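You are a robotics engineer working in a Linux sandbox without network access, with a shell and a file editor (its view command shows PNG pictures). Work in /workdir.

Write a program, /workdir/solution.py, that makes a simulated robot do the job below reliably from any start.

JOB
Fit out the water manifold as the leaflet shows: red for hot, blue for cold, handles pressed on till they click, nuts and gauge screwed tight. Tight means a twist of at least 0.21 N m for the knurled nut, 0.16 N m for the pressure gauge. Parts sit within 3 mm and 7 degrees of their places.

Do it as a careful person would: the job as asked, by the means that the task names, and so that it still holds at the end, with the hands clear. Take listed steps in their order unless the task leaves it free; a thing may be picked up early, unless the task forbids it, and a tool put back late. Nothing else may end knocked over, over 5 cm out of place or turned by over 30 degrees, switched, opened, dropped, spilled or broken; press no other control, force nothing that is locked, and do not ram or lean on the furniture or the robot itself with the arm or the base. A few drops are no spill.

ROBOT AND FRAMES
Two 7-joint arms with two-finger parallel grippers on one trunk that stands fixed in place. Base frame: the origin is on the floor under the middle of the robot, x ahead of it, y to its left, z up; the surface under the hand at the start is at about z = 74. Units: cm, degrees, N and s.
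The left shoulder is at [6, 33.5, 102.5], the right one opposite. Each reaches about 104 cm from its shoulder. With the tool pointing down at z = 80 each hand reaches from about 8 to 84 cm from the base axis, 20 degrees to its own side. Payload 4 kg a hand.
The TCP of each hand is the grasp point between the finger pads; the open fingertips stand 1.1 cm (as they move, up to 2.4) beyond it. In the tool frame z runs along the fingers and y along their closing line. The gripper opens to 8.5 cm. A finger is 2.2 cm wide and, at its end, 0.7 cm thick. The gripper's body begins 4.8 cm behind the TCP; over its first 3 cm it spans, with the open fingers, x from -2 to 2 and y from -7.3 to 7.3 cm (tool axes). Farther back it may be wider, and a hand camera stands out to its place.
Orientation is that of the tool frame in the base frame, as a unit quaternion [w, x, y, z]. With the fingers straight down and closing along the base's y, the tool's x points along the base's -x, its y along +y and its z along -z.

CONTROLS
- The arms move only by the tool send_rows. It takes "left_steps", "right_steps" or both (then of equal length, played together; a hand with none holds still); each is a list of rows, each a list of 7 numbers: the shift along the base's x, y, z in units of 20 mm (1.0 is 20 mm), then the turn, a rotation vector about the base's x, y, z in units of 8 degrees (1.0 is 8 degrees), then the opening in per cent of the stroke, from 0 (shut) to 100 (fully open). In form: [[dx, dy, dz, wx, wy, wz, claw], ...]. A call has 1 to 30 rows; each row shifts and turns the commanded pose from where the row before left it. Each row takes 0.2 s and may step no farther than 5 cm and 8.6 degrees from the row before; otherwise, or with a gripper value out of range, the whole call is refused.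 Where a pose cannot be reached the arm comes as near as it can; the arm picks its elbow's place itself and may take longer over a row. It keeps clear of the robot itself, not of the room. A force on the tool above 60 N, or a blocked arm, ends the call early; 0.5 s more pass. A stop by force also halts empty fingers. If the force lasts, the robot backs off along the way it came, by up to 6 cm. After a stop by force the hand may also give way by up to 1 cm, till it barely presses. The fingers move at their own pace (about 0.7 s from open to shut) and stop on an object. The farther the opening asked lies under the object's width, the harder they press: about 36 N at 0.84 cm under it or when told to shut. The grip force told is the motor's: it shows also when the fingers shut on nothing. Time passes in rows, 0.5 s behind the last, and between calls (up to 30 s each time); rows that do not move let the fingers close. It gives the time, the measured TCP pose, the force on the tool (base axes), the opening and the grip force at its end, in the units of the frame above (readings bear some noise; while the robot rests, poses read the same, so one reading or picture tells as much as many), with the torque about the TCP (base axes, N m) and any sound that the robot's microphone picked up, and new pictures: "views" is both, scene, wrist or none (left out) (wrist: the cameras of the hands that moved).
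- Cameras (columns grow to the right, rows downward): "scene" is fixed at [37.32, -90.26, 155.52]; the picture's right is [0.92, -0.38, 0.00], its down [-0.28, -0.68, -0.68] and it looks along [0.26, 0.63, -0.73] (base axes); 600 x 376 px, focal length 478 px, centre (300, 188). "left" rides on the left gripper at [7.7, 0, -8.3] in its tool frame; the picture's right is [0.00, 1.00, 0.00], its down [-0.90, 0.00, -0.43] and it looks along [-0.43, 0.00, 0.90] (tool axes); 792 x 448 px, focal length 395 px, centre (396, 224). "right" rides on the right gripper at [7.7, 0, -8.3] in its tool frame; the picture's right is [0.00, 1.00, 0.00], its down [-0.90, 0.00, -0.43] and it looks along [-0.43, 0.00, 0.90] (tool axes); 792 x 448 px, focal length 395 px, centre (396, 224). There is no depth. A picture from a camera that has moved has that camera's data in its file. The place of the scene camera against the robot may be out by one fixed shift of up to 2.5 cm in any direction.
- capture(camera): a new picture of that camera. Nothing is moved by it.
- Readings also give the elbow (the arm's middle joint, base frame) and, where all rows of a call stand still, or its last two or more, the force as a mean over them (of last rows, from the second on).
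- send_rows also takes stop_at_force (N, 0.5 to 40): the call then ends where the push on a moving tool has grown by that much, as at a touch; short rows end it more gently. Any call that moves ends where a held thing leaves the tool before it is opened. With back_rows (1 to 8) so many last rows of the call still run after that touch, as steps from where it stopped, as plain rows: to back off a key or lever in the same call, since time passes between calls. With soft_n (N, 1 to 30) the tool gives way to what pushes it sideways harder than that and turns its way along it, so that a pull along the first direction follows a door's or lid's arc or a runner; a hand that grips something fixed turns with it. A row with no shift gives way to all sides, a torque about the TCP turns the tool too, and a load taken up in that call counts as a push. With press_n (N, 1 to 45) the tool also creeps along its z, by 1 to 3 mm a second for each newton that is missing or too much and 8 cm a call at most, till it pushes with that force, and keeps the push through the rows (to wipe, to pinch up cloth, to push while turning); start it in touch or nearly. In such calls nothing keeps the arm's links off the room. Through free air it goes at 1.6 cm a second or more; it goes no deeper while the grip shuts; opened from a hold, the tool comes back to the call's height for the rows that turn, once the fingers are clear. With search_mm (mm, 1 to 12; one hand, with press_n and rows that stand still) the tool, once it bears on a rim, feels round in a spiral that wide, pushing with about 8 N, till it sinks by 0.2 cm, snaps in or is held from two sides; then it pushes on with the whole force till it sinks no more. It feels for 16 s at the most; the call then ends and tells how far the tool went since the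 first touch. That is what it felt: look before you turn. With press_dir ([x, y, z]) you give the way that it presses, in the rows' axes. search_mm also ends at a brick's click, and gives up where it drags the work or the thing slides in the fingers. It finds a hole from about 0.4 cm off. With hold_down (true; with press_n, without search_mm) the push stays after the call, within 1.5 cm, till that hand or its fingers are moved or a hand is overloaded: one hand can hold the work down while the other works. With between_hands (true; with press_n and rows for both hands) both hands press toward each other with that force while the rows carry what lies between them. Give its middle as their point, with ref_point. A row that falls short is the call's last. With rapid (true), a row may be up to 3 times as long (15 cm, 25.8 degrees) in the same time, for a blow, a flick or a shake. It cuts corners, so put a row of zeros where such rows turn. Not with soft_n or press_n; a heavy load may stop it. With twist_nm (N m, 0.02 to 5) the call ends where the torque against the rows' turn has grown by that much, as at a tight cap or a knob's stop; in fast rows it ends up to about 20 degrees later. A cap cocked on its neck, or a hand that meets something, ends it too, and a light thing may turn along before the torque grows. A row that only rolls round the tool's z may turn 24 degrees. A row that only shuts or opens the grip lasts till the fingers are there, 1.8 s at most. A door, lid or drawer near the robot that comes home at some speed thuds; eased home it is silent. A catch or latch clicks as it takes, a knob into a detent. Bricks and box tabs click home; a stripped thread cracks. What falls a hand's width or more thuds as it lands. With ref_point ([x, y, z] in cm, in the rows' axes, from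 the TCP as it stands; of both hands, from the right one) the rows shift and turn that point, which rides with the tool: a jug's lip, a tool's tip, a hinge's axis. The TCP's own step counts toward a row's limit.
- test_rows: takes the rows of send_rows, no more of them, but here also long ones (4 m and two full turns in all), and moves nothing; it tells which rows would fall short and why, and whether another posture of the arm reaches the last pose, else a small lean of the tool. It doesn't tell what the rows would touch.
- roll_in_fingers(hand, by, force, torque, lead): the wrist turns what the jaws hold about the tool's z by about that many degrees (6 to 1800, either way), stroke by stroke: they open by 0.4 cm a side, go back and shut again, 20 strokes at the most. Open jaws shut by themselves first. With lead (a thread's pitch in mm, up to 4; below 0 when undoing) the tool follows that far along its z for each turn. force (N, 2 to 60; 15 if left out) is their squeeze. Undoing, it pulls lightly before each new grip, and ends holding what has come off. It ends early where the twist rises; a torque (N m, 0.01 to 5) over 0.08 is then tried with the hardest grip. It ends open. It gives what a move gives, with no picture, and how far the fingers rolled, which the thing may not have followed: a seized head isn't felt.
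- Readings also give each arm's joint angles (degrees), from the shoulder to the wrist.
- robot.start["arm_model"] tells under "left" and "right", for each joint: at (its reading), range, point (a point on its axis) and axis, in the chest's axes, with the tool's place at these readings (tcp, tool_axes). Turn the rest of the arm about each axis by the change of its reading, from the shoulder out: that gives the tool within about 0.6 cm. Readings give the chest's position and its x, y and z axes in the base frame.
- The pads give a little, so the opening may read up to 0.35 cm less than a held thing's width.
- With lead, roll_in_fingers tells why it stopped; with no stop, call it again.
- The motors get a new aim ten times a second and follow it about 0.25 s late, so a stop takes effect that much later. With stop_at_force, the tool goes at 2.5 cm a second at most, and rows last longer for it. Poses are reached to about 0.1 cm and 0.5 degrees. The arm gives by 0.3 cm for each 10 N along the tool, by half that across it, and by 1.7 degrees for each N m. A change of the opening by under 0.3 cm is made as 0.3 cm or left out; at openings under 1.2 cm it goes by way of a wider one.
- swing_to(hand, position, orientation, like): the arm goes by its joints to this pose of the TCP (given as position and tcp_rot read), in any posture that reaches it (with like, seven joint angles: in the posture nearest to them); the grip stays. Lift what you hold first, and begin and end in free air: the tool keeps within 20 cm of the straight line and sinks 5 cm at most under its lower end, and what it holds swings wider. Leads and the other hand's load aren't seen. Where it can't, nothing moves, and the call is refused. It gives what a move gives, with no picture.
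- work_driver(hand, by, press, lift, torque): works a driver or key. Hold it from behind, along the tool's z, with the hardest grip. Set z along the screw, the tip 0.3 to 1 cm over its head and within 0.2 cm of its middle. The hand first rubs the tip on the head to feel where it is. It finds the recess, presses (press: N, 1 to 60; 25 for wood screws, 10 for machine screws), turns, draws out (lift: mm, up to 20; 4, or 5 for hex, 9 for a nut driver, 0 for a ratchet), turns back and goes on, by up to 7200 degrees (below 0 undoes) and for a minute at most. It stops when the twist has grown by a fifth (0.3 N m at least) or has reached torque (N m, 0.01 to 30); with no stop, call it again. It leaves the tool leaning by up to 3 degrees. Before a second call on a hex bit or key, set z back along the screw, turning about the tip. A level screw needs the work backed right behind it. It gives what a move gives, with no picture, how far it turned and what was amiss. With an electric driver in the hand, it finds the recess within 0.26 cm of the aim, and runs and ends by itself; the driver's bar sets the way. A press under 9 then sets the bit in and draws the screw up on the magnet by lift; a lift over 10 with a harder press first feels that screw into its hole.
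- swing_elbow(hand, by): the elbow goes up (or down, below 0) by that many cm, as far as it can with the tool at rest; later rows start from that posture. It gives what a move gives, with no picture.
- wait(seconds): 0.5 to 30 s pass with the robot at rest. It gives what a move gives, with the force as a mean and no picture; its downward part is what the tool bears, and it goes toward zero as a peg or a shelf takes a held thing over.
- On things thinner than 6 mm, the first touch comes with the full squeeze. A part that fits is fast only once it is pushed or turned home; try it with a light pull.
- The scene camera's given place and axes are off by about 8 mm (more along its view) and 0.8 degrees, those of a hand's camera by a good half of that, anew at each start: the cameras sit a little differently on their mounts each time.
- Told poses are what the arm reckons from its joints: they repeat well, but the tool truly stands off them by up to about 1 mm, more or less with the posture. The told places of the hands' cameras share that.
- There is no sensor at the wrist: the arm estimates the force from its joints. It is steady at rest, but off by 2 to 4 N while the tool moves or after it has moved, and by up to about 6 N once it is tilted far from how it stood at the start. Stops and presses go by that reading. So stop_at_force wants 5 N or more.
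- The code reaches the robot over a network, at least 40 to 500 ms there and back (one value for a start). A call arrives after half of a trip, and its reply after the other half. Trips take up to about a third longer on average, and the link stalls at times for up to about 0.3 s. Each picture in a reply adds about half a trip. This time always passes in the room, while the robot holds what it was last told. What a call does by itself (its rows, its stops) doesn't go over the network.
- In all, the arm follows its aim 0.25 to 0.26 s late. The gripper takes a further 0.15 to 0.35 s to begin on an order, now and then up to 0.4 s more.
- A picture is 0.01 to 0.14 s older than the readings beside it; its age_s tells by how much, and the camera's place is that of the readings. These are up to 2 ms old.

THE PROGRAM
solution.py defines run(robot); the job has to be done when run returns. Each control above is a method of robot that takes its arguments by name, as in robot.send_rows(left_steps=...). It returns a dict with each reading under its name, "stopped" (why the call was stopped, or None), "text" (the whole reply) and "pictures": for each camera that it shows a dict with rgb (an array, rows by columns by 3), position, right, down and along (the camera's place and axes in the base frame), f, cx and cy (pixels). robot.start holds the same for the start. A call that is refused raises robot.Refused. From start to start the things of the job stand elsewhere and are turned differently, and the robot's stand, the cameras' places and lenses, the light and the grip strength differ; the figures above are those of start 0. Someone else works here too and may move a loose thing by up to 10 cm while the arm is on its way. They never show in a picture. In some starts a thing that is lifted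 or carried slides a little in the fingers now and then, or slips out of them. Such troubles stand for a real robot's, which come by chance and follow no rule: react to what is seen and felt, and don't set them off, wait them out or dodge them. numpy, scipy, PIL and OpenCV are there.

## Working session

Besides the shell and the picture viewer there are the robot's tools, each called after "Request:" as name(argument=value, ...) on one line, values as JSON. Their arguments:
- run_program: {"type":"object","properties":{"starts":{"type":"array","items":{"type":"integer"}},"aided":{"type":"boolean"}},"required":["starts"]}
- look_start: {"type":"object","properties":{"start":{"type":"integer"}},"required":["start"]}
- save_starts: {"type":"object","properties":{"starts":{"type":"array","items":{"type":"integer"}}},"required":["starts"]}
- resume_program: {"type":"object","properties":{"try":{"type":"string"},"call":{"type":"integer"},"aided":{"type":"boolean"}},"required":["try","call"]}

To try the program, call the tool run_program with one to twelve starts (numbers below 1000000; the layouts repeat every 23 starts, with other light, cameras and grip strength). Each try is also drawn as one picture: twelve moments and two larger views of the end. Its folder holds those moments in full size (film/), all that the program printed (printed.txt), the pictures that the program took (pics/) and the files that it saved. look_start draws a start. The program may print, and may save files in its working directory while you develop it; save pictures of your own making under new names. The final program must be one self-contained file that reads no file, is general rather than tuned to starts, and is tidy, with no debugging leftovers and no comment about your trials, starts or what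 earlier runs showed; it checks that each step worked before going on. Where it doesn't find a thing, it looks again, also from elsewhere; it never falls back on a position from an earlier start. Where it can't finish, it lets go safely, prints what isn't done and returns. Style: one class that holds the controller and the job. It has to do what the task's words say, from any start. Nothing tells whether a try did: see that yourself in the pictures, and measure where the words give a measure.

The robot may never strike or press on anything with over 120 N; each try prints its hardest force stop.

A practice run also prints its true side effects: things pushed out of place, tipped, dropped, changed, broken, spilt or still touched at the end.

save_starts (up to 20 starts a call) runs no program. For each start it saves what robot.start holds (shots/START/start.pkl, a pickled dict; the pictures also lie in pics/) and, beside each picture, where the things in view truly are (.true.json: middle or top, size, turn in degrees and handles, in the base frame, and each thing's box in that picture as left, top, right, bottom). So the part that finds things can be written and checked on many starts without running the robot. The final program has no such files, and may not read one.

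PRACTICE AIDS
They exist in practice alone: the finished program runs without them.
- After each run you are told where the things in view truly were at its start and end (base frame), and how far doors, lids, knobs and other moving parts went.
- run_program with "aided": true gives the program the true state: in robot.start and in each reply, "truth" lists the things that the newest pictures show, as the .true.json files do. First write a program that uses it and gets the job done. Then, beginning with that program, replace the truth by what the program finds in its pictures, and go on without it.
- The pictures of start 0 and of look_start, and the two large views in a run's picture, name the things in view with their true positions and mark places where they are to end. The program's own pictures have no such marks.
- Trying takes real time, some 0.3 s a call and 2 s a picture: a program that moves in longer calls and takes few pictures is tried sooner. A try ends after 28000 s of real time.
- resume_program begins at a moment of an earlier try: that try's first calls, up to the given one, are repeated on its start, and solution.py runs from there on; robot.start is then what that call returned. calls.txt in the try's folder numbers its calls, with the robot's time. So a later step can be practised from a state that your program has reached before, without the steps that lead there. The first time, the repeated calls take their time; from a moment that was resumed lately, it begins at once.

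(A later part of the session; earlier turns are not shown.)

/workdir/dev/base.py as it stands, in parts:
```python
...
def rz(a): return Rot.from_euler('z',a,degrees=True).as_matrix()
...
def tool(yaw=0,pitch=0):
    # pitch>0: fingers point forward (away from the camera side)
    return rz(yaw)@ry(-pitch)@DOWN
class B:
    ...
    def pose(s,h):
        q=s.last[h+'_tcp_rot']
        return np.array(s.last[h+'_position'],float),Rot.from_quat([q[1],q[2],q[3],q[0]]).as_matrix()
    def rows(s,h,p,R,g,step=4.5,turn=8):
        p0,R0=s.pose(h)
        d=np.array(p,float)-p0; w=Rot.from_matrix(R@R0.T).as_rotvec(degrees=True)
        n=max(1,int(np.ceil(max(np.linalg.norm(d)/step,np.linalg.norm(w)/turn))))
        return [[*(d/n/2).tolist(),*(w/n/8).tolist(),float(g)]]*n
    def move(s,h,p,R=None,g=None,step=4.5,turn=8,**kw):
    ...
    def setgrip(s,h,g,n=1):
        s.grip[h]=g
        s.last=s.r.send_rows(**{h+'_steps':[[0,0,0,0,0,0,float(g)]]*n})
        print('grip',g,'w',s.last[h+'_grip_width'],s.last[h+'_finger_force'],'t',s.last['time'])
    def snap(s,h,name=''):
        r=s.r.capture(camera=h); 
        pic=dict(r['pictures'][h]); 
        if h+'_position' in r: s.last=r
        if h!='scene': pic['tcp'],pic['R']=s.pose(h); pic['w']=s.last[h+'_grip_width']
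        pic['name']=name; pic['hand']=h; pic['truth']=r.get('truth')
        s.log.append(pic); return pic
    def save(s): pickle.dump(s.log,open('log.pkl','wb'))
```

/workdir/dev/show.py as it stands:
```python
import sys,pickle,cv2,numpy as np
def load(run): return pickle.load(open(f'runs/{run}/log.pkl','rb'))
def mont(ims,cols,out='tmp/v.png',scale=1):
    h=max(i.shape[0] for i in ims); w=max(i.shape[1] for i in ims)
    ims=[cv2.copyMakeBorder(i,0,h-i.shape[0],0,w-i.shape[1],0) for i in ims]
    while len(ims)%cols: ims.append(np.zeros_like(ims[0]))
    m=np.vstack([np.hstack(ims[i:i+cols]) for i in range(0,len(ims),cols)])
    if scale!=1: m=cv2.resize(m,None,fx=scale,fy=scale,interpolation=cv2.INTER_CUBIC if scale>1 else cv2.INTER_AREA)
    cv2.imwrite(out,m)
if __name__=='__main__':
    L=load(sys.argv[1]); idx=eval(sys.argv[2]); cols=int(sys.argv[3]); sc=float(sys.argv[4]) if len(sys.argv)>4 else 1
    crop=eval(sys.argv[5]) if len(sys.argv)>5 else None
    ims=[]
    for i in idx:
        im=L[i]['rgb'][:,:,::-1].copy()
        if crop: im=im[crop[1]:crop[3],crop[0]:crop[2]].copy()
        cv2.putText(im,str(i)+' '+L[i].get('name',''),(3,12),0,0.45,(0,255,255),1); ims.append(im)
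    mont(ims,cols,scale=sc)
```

View /workdir/tmp/v.png

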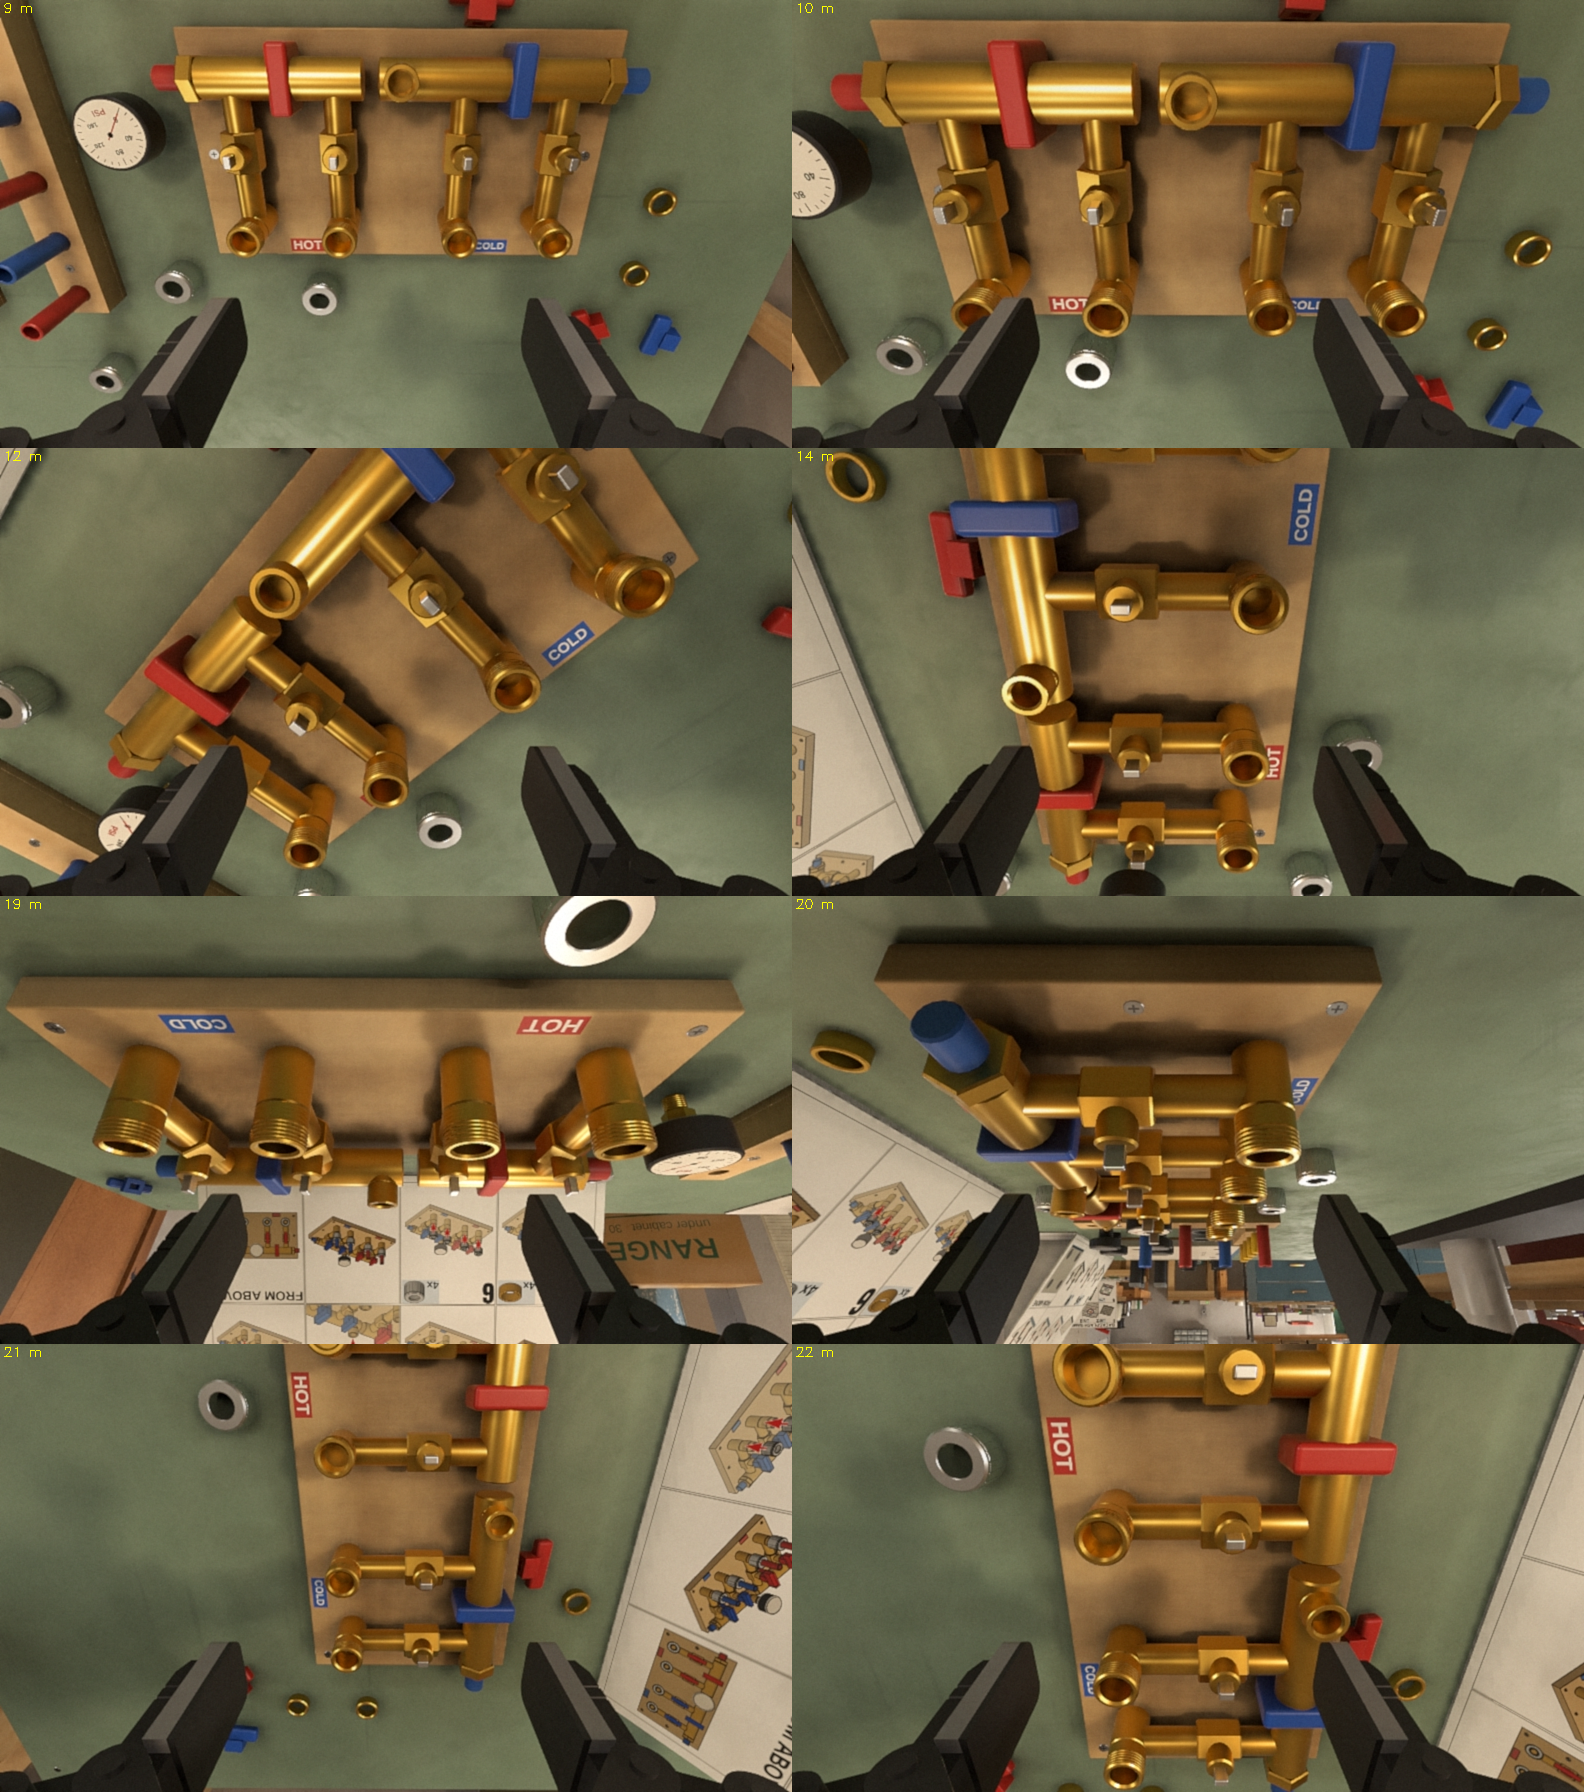

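```bash
cd /workdir; cat > dev/edgefit.py <<'E'
import sys; sys.path.insert(0,'dev')
from show import *
from scipy.optimize import least_squares
from scipy.spatial.transform import Rotation as Rot
def campose(p,c,d=None):
    A=np.stack([p['right'],p['down'],p['along']],1); pos=p['position']+A@c[:3]; A=A@Rot.from_rotvec(c[3:6]).as_matrix()
    if d is not None: pos=pos+d[:3]; A=Rot.from_rotvec(d[3:]).as_matrix()@A
    return pos,A
def proj(p,P,c,d=None):
    pos,A=campose(p,c,d); q=(P-pos)@A; xy=q[...,:2]/q[...,2:]
    if len(c)>6: xy=xy*(1+c[6]+c[7]*(xy**2).sum(-1,keepdims=True))
    return np.array([p['cx'],p['cy']])+p['f']*xy
def seg(a,b,n):
    t=(np.arange(n)[:,None]+0.5)/n*0.8+0.1; a,b=np.array(a),np.array(b); return a+t*(b-a),np.tile(b-a,(n,1))
def rect(x0,x1,y0,y1,z,n,m):
    return [seg((x0,y0,z),(x1,y0,z),n),seg((x1,y0,z),(x1,y1,z),m),seg((x1,y1,z),(x0,y1,z),n),seg((x0,y1,z),(x0,y0,z),m)]
def circ(x,y,z,r,n=24):
    a=np.arange(n)/n*2*np.pi; return [(np.stack([x+r*np.cos(a),y+r*np.sin(a),z+0*a],1),np.stack([-np.sin(a),np.cos(a),0*a],1))]
P0=dict(bx0=-3.4,bx1=13.6,by=14.8,bz=1.8,lx0=-3.05,lx1=-1.95,ly0=6.1,ly1=8.9,oy1=4.2,oy2=10.8,oz=6.1,orr=1.2,ori=0.88,sx=5.85,sz=6.7,sl=0.4,sw=0.25,gx=10.5,gy=0,gz=6.2,gr=1.0,gri=0.65)
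def model(m):
    F=[];g=[]
    def add(l,k):
        for x in l: F.append(x); g.extend([k]*len(x[0]))
    add(rect(m['bx0'],m['bx1'],-m['by'],m['by'],m['bz'],20,30),0)
    add(rect(m['lx0'],m['lx1'],m['ly0'],m['ly1'],m['bz'],4,8),1); add(rect(m['lx0'],m['lx1'],-m['ly1'],-m['ly0'],m['bz'],4,8),1)
    for y in (-m['oy2'],-m['oy1'],m['oy1'],m['oy2']):
        add(circ(0,y,m['oz'],m['orr']),2); add(circ(0,y,m['oz'],m['ori']),3)
        add(rect(m['sx']-m['sl'],m['sx']+m['sl'],y-m['sw'],y+m['sw'],m['sz'],4,3),4)
    add(circ(m['gx'],m['gy'],m['gz'],m['gr']),5); add(circ(m['gx'],m['gy'],m['gz'],m['gri']),6)
    return np.vstack([f[0] for f in F]),np.vstack([f[1] for f in F]),np.array(g)
def world(P,w): return P@Rot.from_euler('z',w[2]).as_matrix().T+[w[0],w[1],74]
def targets(p,uv,n,reach):
    if 'flt' not in p: p['flt']=cv2.GaussianBlur(np.log(p['rgb'].astype('f4')+25),(0,0),0.7)
    t=np.arange(-reach-1,reach+1.01,0.25); pts=(uv[:,None]+t[None,:,None]*n[:,None]).astype('f4')
    pr=cv2.remap(p['flt'],pts[...,0],pts[...,1],cv2.INTER_CUBIC)
    d=pr[:,4:]-pr[:,:-4]; lum=d.mean(-1,keepdims=True); gm=np.sqrt((9*(d-lum)**2).sum(-1)+lum[...,0]**2); t=t[2:-2]
    k=(gm*np.exp(-0.5*(t/reach)**2)).argmax(1); ok=(k>1)&(k<len(t)-2); i=np.arange(len(k))
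    k=np.clip(k,2,len(t)-3)
    for _ in range(2): k=np.clip(k+np.where(gm[i,k+1]>gm[i,k],1,np.where(gm[i,k-1]>gm[i,k],-1,0)),2,len(t)-3)
    a,b,c=gm[i,k-2],gm[i,k],gm[i,k+2]; off=t[k]+0.25*np.clip((a-c)/(a-2*b+c-1e-9),-2,2)
    ok&=(b>0.04)&(uv[:,0]>8)&(uv[:,0]<784)&(uv[:,1]>8)&(uv[:,1]<440)&~((uv[:,1]>292)&(np.abs(uv[:,0]-396)>125))
    return uv+off[:,None]*n,ok
if __name__=='__main__':
    L=load('004_start0')[9:]+[load('003_start0')[i] for i in (1,2,3,8,9)]
    keys=list(P0); nv=len(L)
    x=np.r_[[0.43,-0.06,-0.22,0.0026,-0.001,-0.004,0,0],[62.28,-28.55,0],[P0[k] for k in keys],np.zeros(6*nv)]
    def unpack(x): return x[:8],x[8:11],dict(zip(keys,x[11:11+len(keys)])),x[11+len(keys):].reshape(-1,6)
    for it,reach in enumerate((10,8,6,4,3,2.5,2,2)):
        c,w,m,D=unpack(x); P,T,g=model(m); tg=[]
        for p,d in zip(L,D):
            uv=proj(p,world(P,w),c,d); t=proj(p,world(P+0.01*T,w),c,d)-uv; n=t[:,::-1]*[1,-1]; n/=np.linalg.norm(n,axis=1,keepdims=True)
            q,ok=targets(p,uv,n,reach)
            if it<3: ok&=g<2
            tg.append((q[ok],n[ok],ok))
        x0=x.copy()
        def res(x):
            c,w,m,D=unpack(x); W=world(model(m)[0],w)
            r=[((proj(p,W[ok],c,d)-q)*n).sum(1) for p,d,(q,n,ok) in zip(L,D,tg)]
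            r=np.concatenate(r); s=0.5 if it>3 else 1.5; r=np.sign(r)*s*np.sqrt(np.log1p((r/s)**2))
            return np.r_[r,(D[:,:3]/0.05).ravel(),(D[:,3:]/0.001).ravel(),(x-x0)[11:11+len(keys)]/0.3]
        x=least_squares(res,x,max_nfev=8,x_scale='jac').x
        print(it,np.std(res(x)))
    c,w,m,D=unpack(x); np.set_printoptions(suppress=True,precision=3,linewidth=150)
    print(c*[1,1,1,57.3,57.3,57.3,1,1],w*[1,1,57.3]); print({k:round(float(v),3) for k,v in m.items()}); print(D*[1,1,1,57.3,57.3,57.3])
    pickle.dump((c,w,m,D),open('tmp/fit0.pkl','wb'))
E
time python3 dev/edgefit.py
```

```text
0 1.3383124395724362
1 1.2423681015740276
2 1.0920535917233805
3 1.1144473279957716
4 0.569060626254178
5 0.5261699280388192
6 0.4923203209232549
7 0.4879818043073403
[ 0.289  0.012 -0.273  0.258  0.311 -0.241 -0.002 -0.003] [ 62.317 -28.547   0.043]
{'bx0': -3.524, 'bx1': 13.532, 'by': 15.015, 'bz': 1.78, 'lx0': -3.186, 'lx1': -2.028, 'ly0': 6.146, 'ly1': 8.909, 'oy1': 4.209, 'oy2': 10.821, 'oz': 6.309, 'orr': 1.23, 'ori': 0.849, 'sx': 5.817, 'sz': 6.841, 'sl': 0.425, 'sw': 0.244, 'gx': 10.34, 'gy': 0.042, 'gz': 6.354, 'gr': 0.848, 'gri': 0.845}
[[-0.035 -0.001 -0.025 -0.013  0.026 -0.025]
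 [ 0.005  0.002 -0.02  -0.021  0.008 -0.012]
 [ 0.002 -0.003 -0.018 -0.021  0.003  0.01 ]
 [-0.003  0.016 -0.021 -0.03   0.016  0.022]
 [ 0.014 -0.018  0.003 -0.036 -0.017  0.016]
 [-0.026 -0.     0.028 -0.036 -0.023  0.017]
 [ 0.023 -0.012 -0.004 -0.013 -0.029  0.011]
 [ 0.002 -0.011 -0.026 -0.024  0.008  0.021]
 [ 0.012 -0.018  0.013  0.011 -0.028 -0.04 ]
 [-0.018 -0.003 -0.025 -0.018  0.039  0.015]
 [-0.019  0.016  0.099  0.008 -0.042 -0.003]
 [-0.004  0.001 -0.026  0.006  0.013 -0.005]
 [ 0.03  -0.003  0.032  0.005 -0.028  0.009]
 [ 0.004  0.033  0.03   0.018 -0.017 -0.013]
 [ 0.021 -0.014  0.008  0.002 -0.026 -0.031]
 [-0.008  0.006 -0.012 -0.023 -0.041  0.019]
 [-0.007 -0.026 -0.006 -0.016 -0.017 -0.015]
 [-0.007  0.046 -0.013 -0.027 -0.019  0.005]
 [ 0.013 -0.011 -0.017 -0.043  0.004  0.005]]
real	0m20.063s
user	0m30.531s
sys	0m0.279s
```

```bash
cd /workdir; cat > tmp/ov.py <<'E'
import sys; sys.path.insert(0,'dev')
from edgefit import *
L=load('004_start0')[9:]+[load('003_start0')[i] for i in (1,2,3,8,9)]
c,w,m,D=pickle.load(open('tmp/fit0.pkl','rb'))
ims=[]
for i in (1,5,9,13,10,11):
  for X,Y,Z in ((0,-4.2,6.3),(5.8,-4.2,6.8),(10.35,0,6.35)):
    p=L[i]; xs,ys=np.meshgrid(np.arange(-1.5,1.5,0.01),np.arange(1.5,-1.5,-0.01))
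    P=np.stack([xs+X,ys+Y,0*xs+Z],-1)
    uv=proj(p,world(P,w),c,D[i]).astype('f4')
    im=cv2.remap(p['rgb'][:,:,::-1],uv[...,0],uv[...,1],cv2.INTER_CUBIC)
    for k in range(0,301,50):
        for j in range(0,301,50): cv2.circle(im,(k,j),1,(255,255,0),-1)
    ims.append(im)
mont(ims,6)
E
python3 tmp/ov.py
```

```text
(no output)
```

View /workdir/tmp/v.png

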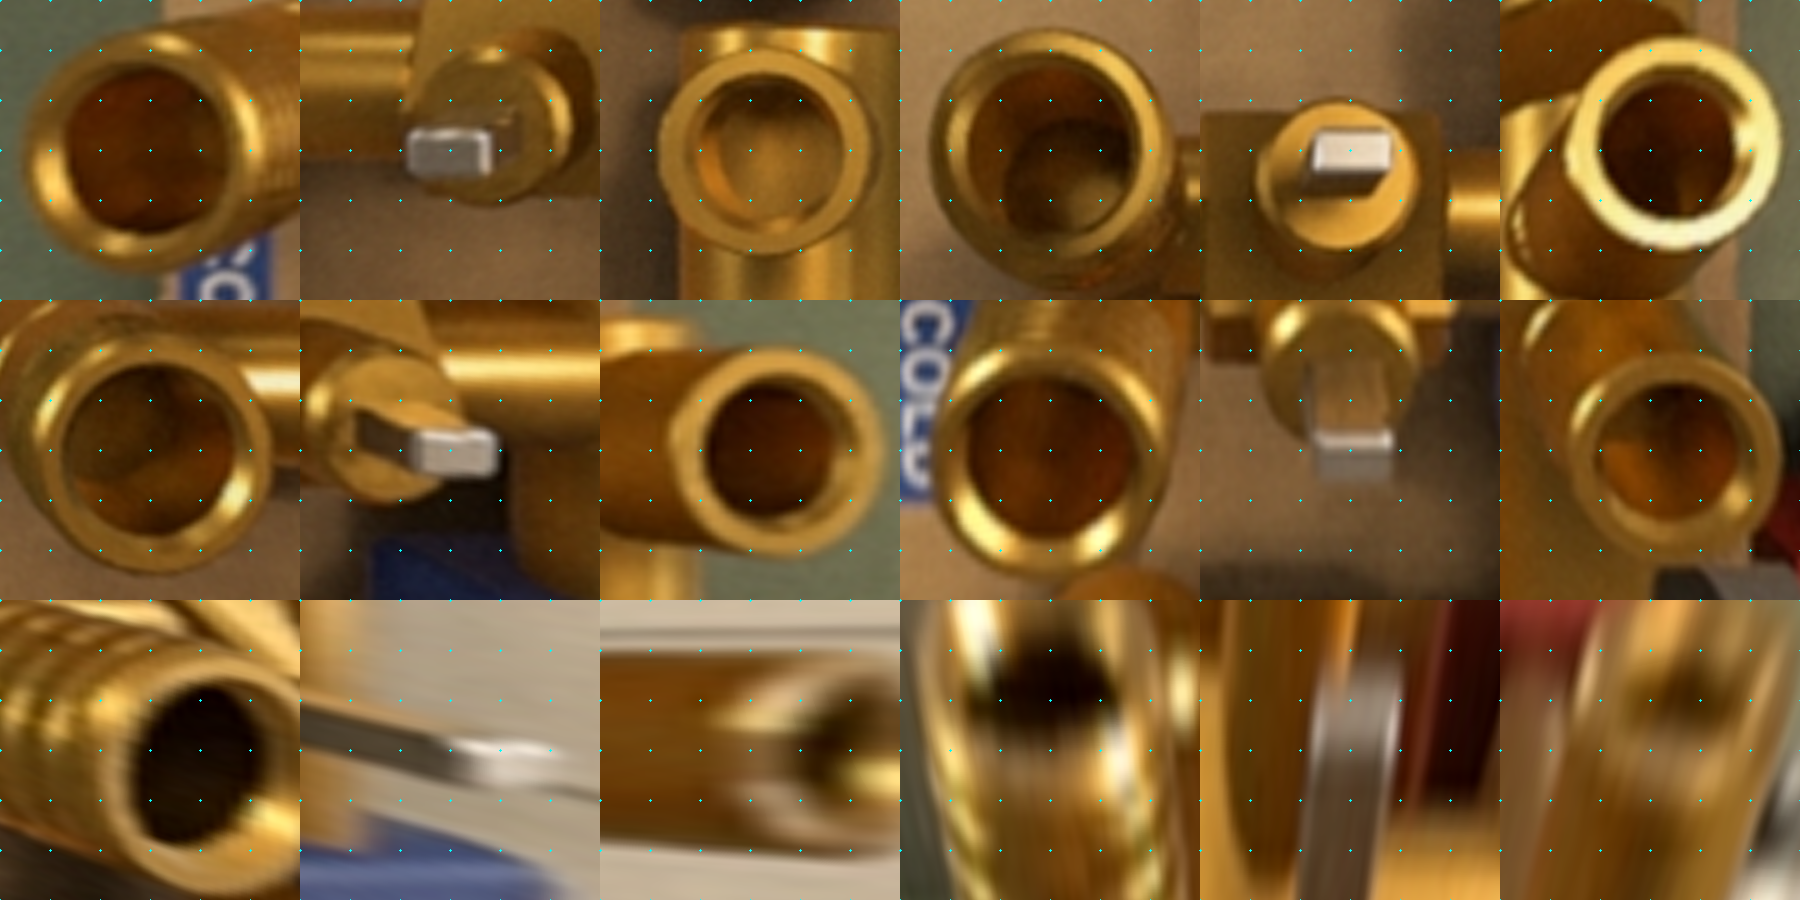

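```bash
cd /workdir; sed -i 's/gx=10.5,gy=0,gz=6.2,gr=1.0,gri=0.65/gx=10.5,gy=0,gz=6.3,gr=1.03,gri=0.68/; s/oz=6.1,/oz=6.3,/; s/sz=6.7/sz=6.85/; s/(10,8,6,4,3,2.5,2,2)/(10,8,5,2.5,2,2,1.5,1.5)/; s/bx0=-3.4,bx1=13.6,by=14.8/bx0=-3.5,bx1=13.5,by=15/; s/lx0=-3.05,lx1=-1.95/lx0=-3.2,lx1=-2.0/;s/\[0.43,-0.06,-0.22,0.0026,-0.001,-0.004,0,0\],\[62.28/[0.29,0.01,-0.27,0.0045,0.0054,-0.0042,0,0],[62.32/' dev/edgefit.py; python3 dev/edgefit.py | sed -n 8,10p
cat > dev/e3.py <<'E'
M=np.array([62.32,-28.55,74.0])
def tip(w): return np.interp(w,[0,2.5,4,5.1,6.5,7.5,8.5],[2.4,2.35,2.22,2.05,1.75,1.47,1.1])
def tr(b,name,near):
    r=b.r.capture(camera='scene')
    t=min((t for t in r['truth'] if name in t['name']),key=lambda t:np.linalg.norm(np.array(t['centre'][:2])-near[:2])); print('TRUTH',t); return t
def rd(b,h='right'):
    l=b.last; print('   ',l['time'],l[h+'_position'],l[h+'_tcp_rot'],'F',l[h+'_force'],'T',l[h+'_ft_torque'],'w',l[h+'_grip_width'],l[h+'_finger_force'],'|',l['stopped'],[ (k,v) for k,v in l.items() if not k.startswith(('left','right','chest')) and k not in('stopped','text','time','pictures','truth')])
def run(robot):
    b=B(robot); h='right'
    try:
        b.move(h,[48,-40,90],tool(90,0)); rd(b)
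        for k in range(2): b.last=robot.wait(seconds=0.5); rd(b)
        for k in range(2): b.last=robot.send_rows(right_steps=[[0,0,0,0,0,0,100]]); rd(b)
        for k in range(4): b.last=robot.send_rows(right_steps=[[0.01,0,0,0,0,0,100]]); rd(b)
        for k in range(4):
            b.last=robot.send_rows(right_steps=[[(-1)**k*2,0,0,0,0,(-1)**k*0.5,100]]*2); rd(b)
            b.last=robot.wait(seconds=0.5); rd(b)
        t=tr(b,'red valve',np.array([50.7,-46.9])); c=np.array(t['centre']); a=t['yaw']
        u=rz(a)@[1,0,0]
        bar=c+0.55*u; bar[2]=74.6
        # fingers point from the bar toward the hub, camera on top
        R=tool(a,-53) if False else tool(a+180,53)
        print(R)
        b.move(h,[50,-45,90],tool(180,0)); b.move(h,[50,-45,90],tool(a+180,0))
        b.snap(h,'top')
        z=R[:,2]; tipc=bar+0.9*z; tipc[2]=74+0.15+1.1*np.sin(np.radians(53))
        p=tipc-tip(4.4)*z
        b.move(h,p+[0,0,8],R,70); b.snap(h,'above'); b.move(h,p,R,70,step=2,stop_at_force=8); rd(b); b.snap(h,'at')
        b.setgrip(h,0); rd(b); b.snap(h,'shut'); tr(b,'red valve',c)
        b.move(h,p+[0,0,12],R); b.snap(h,'lifted'); tr(b,'red valve',c)
    finally: b.save()
E
cat dev/base.py dev/e3.py > solution.py
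```

```text
7 0.43943696409969807
[ 0.285  0.026 -0.292  0.252  0.321 -0.263 -0.003 -0.003] [ 62.316 -28.55    0.055]
{'bx0': -3.535, 'bx1': 13.535, 'by': 15.024, 'bz': 1.818, 'lx0': -3.19, 'lx1': -2.028, 'ly0': 6.148, 'ly1': 8.916, 'oy1': 4.211, 'oy2': 10.821, 'oz': 6.409, 'orr': 1.213, 'ori': 0.826, 'sx': 5.817, 'sz': 6.889, 'sl': 0.425, 'sw': 0.245, 'gx': 10.537, 'gy': 0.01, 'gz': 6.457, 'gr': 1.058, 'gri': 0.701}
```

Request:
run_program(starts=[0], aided=true)

```text
start 0: the program ran to its end; ended at 40 s after 31 calls; force stops 0; side effects: pex handle0 is still touched; picture: runs/005_start0/film.png
truly, at the start (base frame, cm): red pipe middle [55.5, -1.3, 78.1], turned -90.0 degrees; ferrule middle [63.3, -49.9, 74.5], turned -122.0 degrees; red pipe middle [65.5, -1.3, 78.1], turned -90.0 degrees; ferrule middle [82.1, -47.2, 74.5], turned 101.0 degrees; blue pipe middle [70.5, -1.3, 78.1], turned -90.0 degrees; ferrule middle [81.9, -37.5, 74.5], turned 114.0 degrees; blue pipe middle [60.5, -1.3, 78.1], turned -90.0 degrees; ferrule middle [56.4, -49.6, 74.5], turned -40.0 degrees; knurled nut middle [45.0, -0.1, 75.2], turned -54.0 degrees; red valve handle middle [50.7, -46.9, 74.8], turned 122.0 degrees; knurled nut middle [80.4, -10.1, 75.2], turned -111.0 degrees; red valve handle middle [77.5, -33.8, 74.8], turned -3.0 degrees; knurled nut middle [54.6, -21.7, 75.2], turned -166.0 degrees; blue valve handle middle [89.1, -57.0, 74.8], turned -50.0 degrees; knurled nut middle [55.8, -9.2, 75.2], turned -121.0 degrees; blue valve handle middle [49.6, -53.8, 74.8], turned 83.0 degrees
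truly, at the end (base frame, cm): red pipe middle [55.5, -1.3, 78.1], turned -90.0 degrees; ferrule middle [63.3, -49.9, 74.5], turned -122.0 degrees; red pipe middle [65.5, -1.3, 78.1], turned -90.0 degrees; ferrule middle [82.1, -47.2, 74.5], turned 101.0 degrees; blue pipe middle [70.5, -1.3, 78.1], turned -90.0 degrees; ferrule middle [81.9, -37.5, 74.5], turned 114.0 degrees; blue pipe middle [60.5, -1.3, 78.1], turned -90.0 degrees; ferrule middle [56.4, -49.6, 74.5], turned -40.0 degrees; red valve handle middle [50.7, -46.9, 86.7], turned 121.0 degrees; knurled nut middle [80.4, -10.1, 75.2], turned -111.0 degrees; red valve handle middle [77.5, -33.8, 74.8], turned -3.0 degrees; knurled nut middle [54.6, -21.7, 75.2], turned -166.0 degrees; blue valve handle middle [89.1, -57.0, 74.8], turned -50.0 degrees; knurled nut middle [55.8, -9.2, 75.2], turned -121.0 degrees; blue valve handle middle [49.6, -53.8, 74.8], turned 83.0 degrees; pressure gauge middle [69.5, -9.4, 76.3], turned 103.0 degrees
T [0.1, 0.03, -0.02] w 8.52 0.1 | None []
    13.1 [56.1, -40.03, 90.04] [-0.001, 0.754, -0.657, 0.0] F [0.5, -2.2, 1.4] T [0.18, 0.08, 0.01] w 8.52 0.1 | None []
    14.3 [48.1, -39.97, 90.05] [0.002, -0.707, 0.708, 0.0] F [1.5, 0.4, 0.6] T [-0.15, 0.3, -0.04] w 8.52 0.1 | None []
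    15.5 [48.15, -39.96, 90.02] [-0.001, 0.707, -0.707, -0.002] F [1.1, 0.6, 1.3] T [-0.21, 0.23, -0.06] w 8.52 0.1 | None []
    16.6 [56.14, -40.06, 89.99] [0.001, 0.756, -0.655, -0.002] F [-1.7, 0.2, 1.9] T [-0.22, -0.32, -0.01] w 8.52 0.1 | None []
    17.8 [56.14, -39.97, 89.99] [-0.001, 0.755, -0.656, -0.001] F [-2.6, -1.1, 1.5] T [0.0, -0.48, 0.03] w 8.52 0.0 | None []
    19.1 [48.14, -40.05, 90.03] [0.002, -0.706, 0.708, 0.0] F [0.9, 0.1, 0.0] T [-0.11, 0.16, -0.08] w 8.52 0.0 | None []
    20.3 [48.16, -40.05, 90.0] [0.001, -0.706, 0.708, 0.001] F [0.9, 0.2, 0.4] T [-0.14, 0.16, -0.08] w 8.52 0.1 | None []
TRUTH {'name': 'red valve handle', 'centre': [50.7, -46.9, 74.8], 'size': [1.6, 4.4, 2.5], 'yaw': 122.0, 'tilt': 103, 'foot_top_z': [73.7, 75.8]}
[[-0.31891337  0.8480481   0.42321234]
 [ 0.51036808  0.52991926 -0.67728132]
 [-0.79863551  0.         -0.60181502]]
move right [ 50 -45  90] err [-0.08  0.06 -0.01] [-0.23 -0.23  0.23] t 23.7 F [1.5, 1.1, 0.8] w 8.52 J [-24.2, 29.3, -13.2, 97.4, 8.2, 54.0, 8.1]
move right [ 50 -45  90] err [-0.06  0.01  0.02] [-0.37 -0.19  0.  ] t 27.8 F [-1.4, 0.5, 0.7] w 8.52 J [-44.0, 36.5, -45.5, 96.5, 29.9, 59.6, 110.6]
move right [ 49.88 -45.58  84.33] err [-0.02  0.15 -0.04] [ 0.29  0.12 -0.31] t 30.9 F [0.4, -0.6, 2.2] w 5.93 J [4.5, 42.5, -14.5, 130.4, 100.5, 60.4, 12.0]
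move right [ 49.88 -45.58  76.33] err [-0.03 -0.05  0.07] [0.08 0.18 0.12] t 35.1 F [-0.6, -0.6, 2.9] w 5.93 J [5.4, 56.5, -12.5, 129.3, 110.1, 64.3, -1.5]
    35.1 [49.85, -45.63, 76.4] [0.389, 0.433, 0.784, -0.216] F [-0.6, -0.6, 2.9] T [0.16, 0.1, 0.0] w 5.93 0.1 | None []
grip 0 w 4.39 35.4 t 37.5
    37.5 [49.84, -45.64, 76.43] [0.389, 0.433, 0.784, -0.215] F [-0.9, 0.3, 2.9] T [0.08, 0.09, -0.03] w 4.39 35.4 | None []
TRUTH {'name': 'red valve handle', 'centre': [50.7, -46.9, 74.8], 'size': [1.6, 4.4, 2.5], 'yaw': 122.0, 'tilt': 103, 'foot_top_z': [73.7, 75.8]}
move right [ 49.88 -45.58  88.33] err [-0.01 -0.05  0.02] [0.13 0.15 0.04] t 39.3 F [-1.0, -0.4, 0.3] w 4.39 J [4.1, 35.2, -14.5, 130.1, 95.5, 58.1, 20.4]
TRUTH {'name': 'red valve handle', 'centre': [50.7, -46.9, 86.7], 'size': [1.6, 4.4, 2.5], 'yaw': 121.0, 'tilt': 104, 'foot_top_z': [85.6, 87.8]}
```

```bash
cd /workdir; head -22 runs/005_start0/printed.txt | cut -c1-150; python3 dev/show.py 005_start0 "range(5)" 3 0.8
```

```text
move right [ 48 -40  90] err [ 0.07 -0.04  0.02] [-0.   -0.16  0.32] t 3.0 F [-0.3, -1.0, 1.6] w 8.52 J [-4.0, 25.3, 7.9, 103.4, -4.3, 51.6, -75.8]
    3.0 [48.07, -40.04, 90.02] [-0.001, 0.709, -0.705, 0.001] F [-0.3, -1.0, 1.6] T [0.02, -0.04, 0.02] w 8.52 0.1 | None []
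    4.3 [48.07, -39.96, 90.07] [-0.001, 0.708, -0.707, 0.001] F [-0.4, -1.3, 0.8] T [0.09, -0.08, 0.02] w 8.52 0.0 | None []
    5.5 [48.06, -39.96, 90.06] [-0.001, 0.708, -0.707, 0.001] F [-0.3, -1.3, 0.8] T [0.09, -0.05, 0.02] w 8.52 0.1 | None []
    6.4 [48.07, -39.96, 90.06] [-0.001, 0.708, -0.707, 0.001] F [-0.4, -1.4, 0.7] T [0.1, -0.08, 0.01] w 8.52 0.1 | None []
    7.3 [48.07, -39.96, 90.06] [-0.001, 0.708, -0.707, 0.001] F [-0.3, -1.4, 0.8] T [0.11, -0.06, 0.02] w 8.52 0.0 | None []
    8.2 [48.06, -39.96, 90.06] [-0.001, 0.708, -0.707, 0.001] F [-0.3, -1.4, 0.7] T [0.11, -0.06, 0.02] w 8.52 0.1 | None []
    9.0 [48.07, -39.96, 90.06] [-0.001, 0.708, -0.707, 0.001] F [-0.3, -1.4, 0.8] T [0.11, -0.06, 0.02] w 8.52 0.0 | None []
    9.9 [48.16, -40.02, 90.04] [-0.001, 0.708, -0.707, 0.001] F [-1.1, -0.1, 1.1] T [-0.07, -0.16, 0.01] w 8.52 0.0 | None []
    10.8 [48.15, -40.01, 90.02] [-0.001, 0.708, -0.707, 0.001] F [-1.1, 0.0, 1.1] T [-0.08, -0.15, 0.01] w 8.52 0.1 | None []
    11.9 [56.1, -40.03, 90.06] [0.001, 0.755, -0.656, -0.002] F [0.2, -1.8, 1.1] T [0.1, 0.03, -0.02] w 8.52 0.1 | None []
    13.1 [56.1, -40.03, 90.04] [-0.001, 0.754, -0.657, 0.0] F [0.5, -2.2, 1.4] T [0.18, 0.08, 0.01] w 8.52 0.1 | None []
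    14.3 [48.1, -39.97, 90.05] [0.002, -0.707, 0.708, 0.0] F [1.5, 0.4, 0.6] T [-0.15, 0.3, -0.04] w 8.52 0.1 | None []
    15.5 [48.15, -39.96, 90.02] [-0.001, 0.707, -0.707, -0.002] F [1.1, 0.6, 1.3] T [-0.21, 0.23, -0.06] w 8.52 0.1 | None []
    16.6 [56.14, -40.06, 89.99] [0.001, 0.756, -0.655, -0.002] F [-1.7, 0.2, 1.9] T [-0.22, -0.32, -0.01] w 8.52 0.1 | None []
    17.8 [56.14, -39.97, 89.99] [-0.001, 0.755, -0.656, -0.001] F [-2.6, -1.1, 1.5] T [0.0, -0.48, 0.03] w 8.52 0.0 | None []
    19.1 [48.14, -40.05, 90.03] [0.002, -0.706, 0.708, 0.0] F [0.9, 0.1, 0.0] T [-0.11, 0.16, -0.08] w 8.52 0.0 | None []
    20.3 [48.16, -40.05, 90.0] [0.001, -0.706, 0.708, 0.001] F [0.9, 0.2, 0.4] T [-0.14, 0.16, -0.08] w 8.52 0.1 | None []
TRUTH {'name': 'red valve handle', 'centre': [50.7, -46.9, 74.8], 'size': [1.6, 4.4, 2.5], 'yaw': 122.0, 'tilt': 103, 'foot_top_z': [73.7, 75.8]}
[[-0.31891337  0.8480481   0.42321234]
 [ 0.51036808  0.52991926 -0.67728132]
 [-0.79863551  0.         -0.60181502]]
```

View /workdir/tmp/v.png

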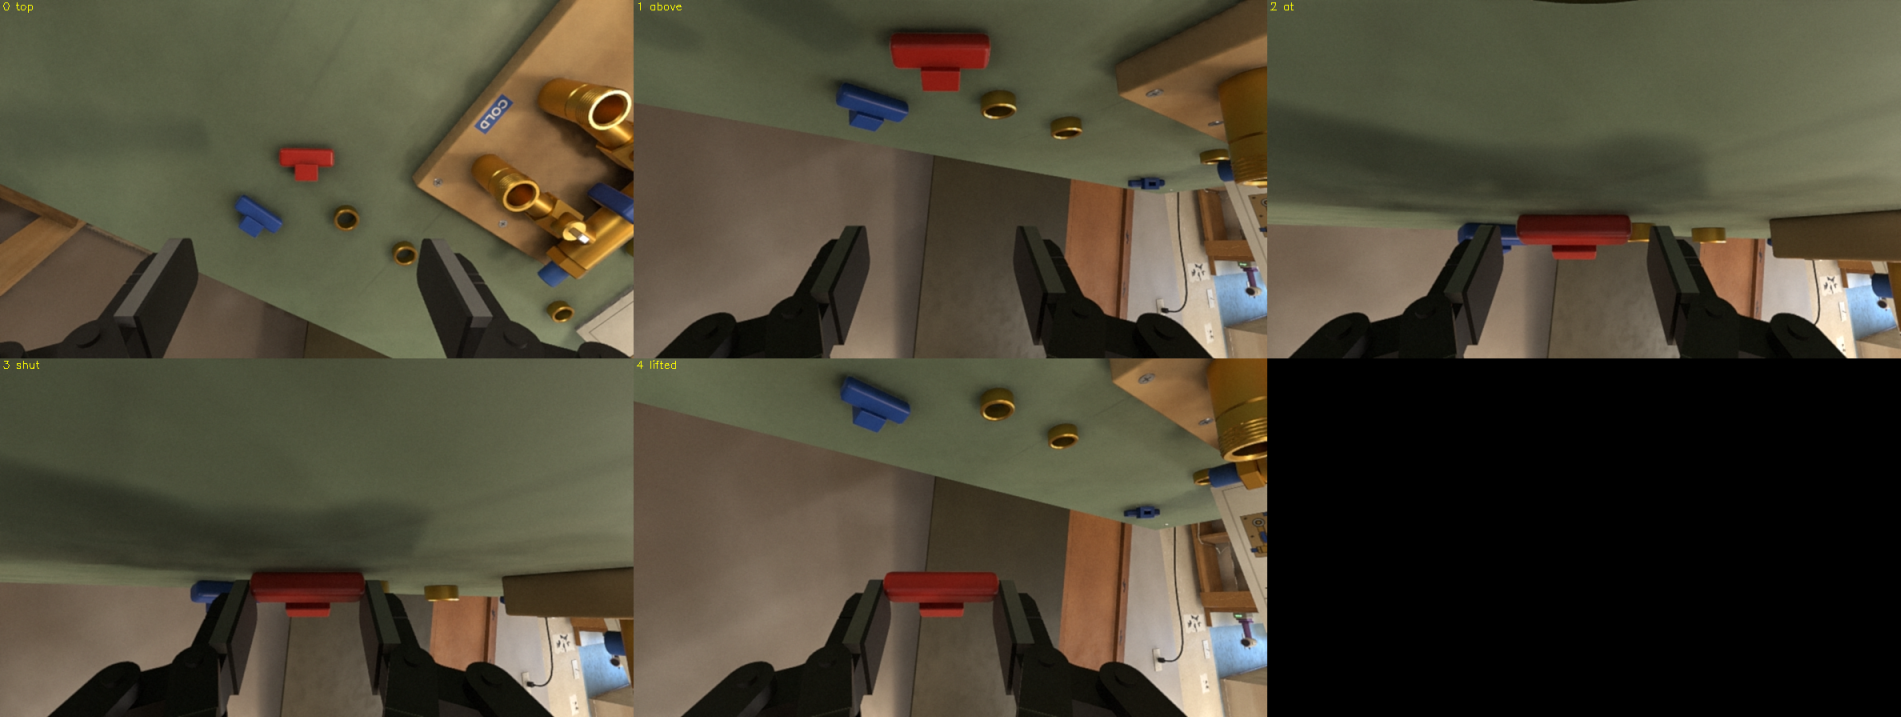

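```bash
cd /workdir; cat > dev/base2.py <<'E'
M=np.array([62.32,-28.55,74.0])
def tip(w): return np.interp(w,[0,2.5,4,5.1,6.5,7.5,8.5],[2.4,2.35,2.22,2.05,1.75,1.47,1.1])
def tr(b,name,near,cam='right'):
    r=b.r.capture(camera=cam)
    c=[t for t in r['truth'] if name in t['name']]
    if not c: print('TRUTH none'); return None
    t=min(c,key=lambda t:np.linalg.norm(np.array(t['centre'][:2])-near[:2])); print('TRUTH',t['name'],t['centre'],t['size'],t['yaw'],t['tilt']); return t
def rd(b,h='right'):
    l=b.last; print('   ',l['time'],l[h+'_position'],'F',l[h+'_force'],'T',l[h+'_ft_torque'],'w',l[h+'_grip_width'],l[h+'_finger_force'],'|',l['stopped'],[ (k,v) for k,v in l.items() if not k.startswith(('left_','right_','chest')) and k not in('stopped','text','time','pictures','truth')])
def go(b,p,yaw,pitch=0,g=None,step=4.5,h='right',**kw):
    if g is not None: b.grip[h]=g
    p0,R0=b.pose(h); y0,t0=b.yp
    n=int(np.ceil(max(1e-3,np.linalg.norm(np.array(p)-p0)/step,np.hypot(yaw-y0,pitch-t0)/7.5))); rows=[]; Rp=R0
    for k in range(1,n+1):
        R=tool(y0+(yaw-y0)*k/n,t0+(pitch-t0)*k/n)
        rows.append([*((np.array(p)-p0)/n/2).tolist(),*(Rot.from_matrix(R@Rp.T).as_rotvec(degrees=True)/8).tolist(),float(b.grip[h])]); Rp=R
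    while rows:
        b.last=b.r.send_rows(**{h+'_steps':rows[:30]},**kw); rows=rows[30:]
        if b.last['stopped']: break
    b.yp=(yaw,pitch); pp,RR=b.pose(h)
    e=np.linalg.norm(pp-p); er=Rot.from_matrix(RR@tool(yaw,pitch).T).magnitude()*57.3
    if e>0.25 or er>1 or kw: print('go',np.round(p,2),yaw,pitch,'err',np.round(pp-p,2),round(er,1),b.last[h+'_joint angles']); rd(b)
def still(b,n=3,h='right',**kw):
    b.last=b.r.send_rows(**{h+'_steps':[[0,0,0,0,0,0,float(b.grip[h])]]*n},**kw); print('still',kw); rd(b)
def watch(b,target,az=-35,dist=22,el=15):
    # left camera looks at target
    pit=90-el-25.4; R=tool(az,pit); al=R@np.array([-0.43,0,0.903]); cam=np.array(target)-dist*al; p=cam-R@np.array([7.7,0,-8.3])
    b.move('left',p+[0,0,12],R); b.move('left',p,R)
def sync(b):
    p,R=b.pose('right'); y=np.degrees(np.arctan2(-R[0,1],R[1,1]))%360; f=rz(y)@[1,0,0]
    b.yp=(y,np.degrees(np.arctan2(R[:,2]@f,-R[2,2]))); b.grip['right']=0 if b.last['right_finger_force']>5 else b.last['right_grip_width']/0.0852
E
cat > dev/e4.py <<'E'
def run(robot):
    b=B(robot); h='right'; b.yp=(0,0)
    try:
        watch(b,M+[5.8,10.8,7],az=-50,dist=24,el=20); b.snap('left','watch')
        c=np.array([50.7,-46.9,74.8]); a=122
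        u=rz(a)@[1,0,0]
        bar=c+0.55*u; bar[2]=74.6
        R=tool(a,-53); z=R[:,2]; tipc=bar+0.6*z; tipc[2]=74+0.15+1.1*np.sin(np.radians(53))
        p=tipc-tip(4.4)*z
        go(b,[48,-45,92],a); go(b,p+[0,0,7],a,-53,70); b.snap(h,'above'); go(b,p,a,-53,step=2,stop_at_force=8); b.snap(h,'at')
        b.setgrip(h,0); b.snap(h,'shut')
        t=tr(b,'red valve',c); p0,R0=b.pose(h); rel=R0.T@(np.array(t['centre'])-p0); print('rel',rel)
        go(b,p+[0,0,12],a,-53)
        spot=np.array([46,-35,75.25]); R=tool(90,50); p=spot-R@rel
        go(b,p+[0,0,10],90,50); b.snap(h,'turned'); tr(b,'red valve',spot)
        go(b,p+[0,0,0.8],90,50); go(b,p-[0,0,0.4],90,50,step=0.2,stop_at_force=5); b.snap(h,'down'); tr(b,'red valve',spot)
        b.setgrip(h,70); b.snap(h,'open'); t=tr(b,'red valve',spot)
        go(b,p+[0,0,8],90,50); go(b,[46,-35,84],180,0,40); b.snap(h,'stand'); t=tr(b,'red valve',spot)
        c=np.array(t['centre']); p=np.array([c[0],c[1],74+1.3+2.38])
        go(b,p,180,0,40,step=2,stop_at_force=8); b.snap(h,'at'); b.setgrip(h,0); b.snap(h,'shut'); t=tr(b,'red valve',spot)
        go(b,p+[0,0,12],180)
        q=M+[5.8,10.8,6.9+1.3+2.38]
        go(b,q+[0,0,5],180); b.snap(h,'hover'); go(b,q+[0,0,1],180); b.snap(h,'hover'); b.snap('left'); tr(b,'red valve',q)
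        for k in range(12):
            go(b,q+[0,0,0.2-0.2*k],180,step=0.2,stop_at_force=6)
            if b.last['stopped']: break
        b.snap(h,'touch'); b.snap('left'); tr(b,'red valve',q)
        for f in (8,15,25,35,45):
            still(b,5,press_n=f); tr(b,'red valve',q)
        b.snap(h,'pressed'); b.snap('left')
        b.setgrip(h,40); go(b,q+[0,0,5],180); b.snap(h,'done'); b.snap('left'); tr(b,'red valve',q)
    finally: b.save()
E
cat dev/base.py dev/base2.py dev/e4.py > solution.py
```

```text
(no output)
```

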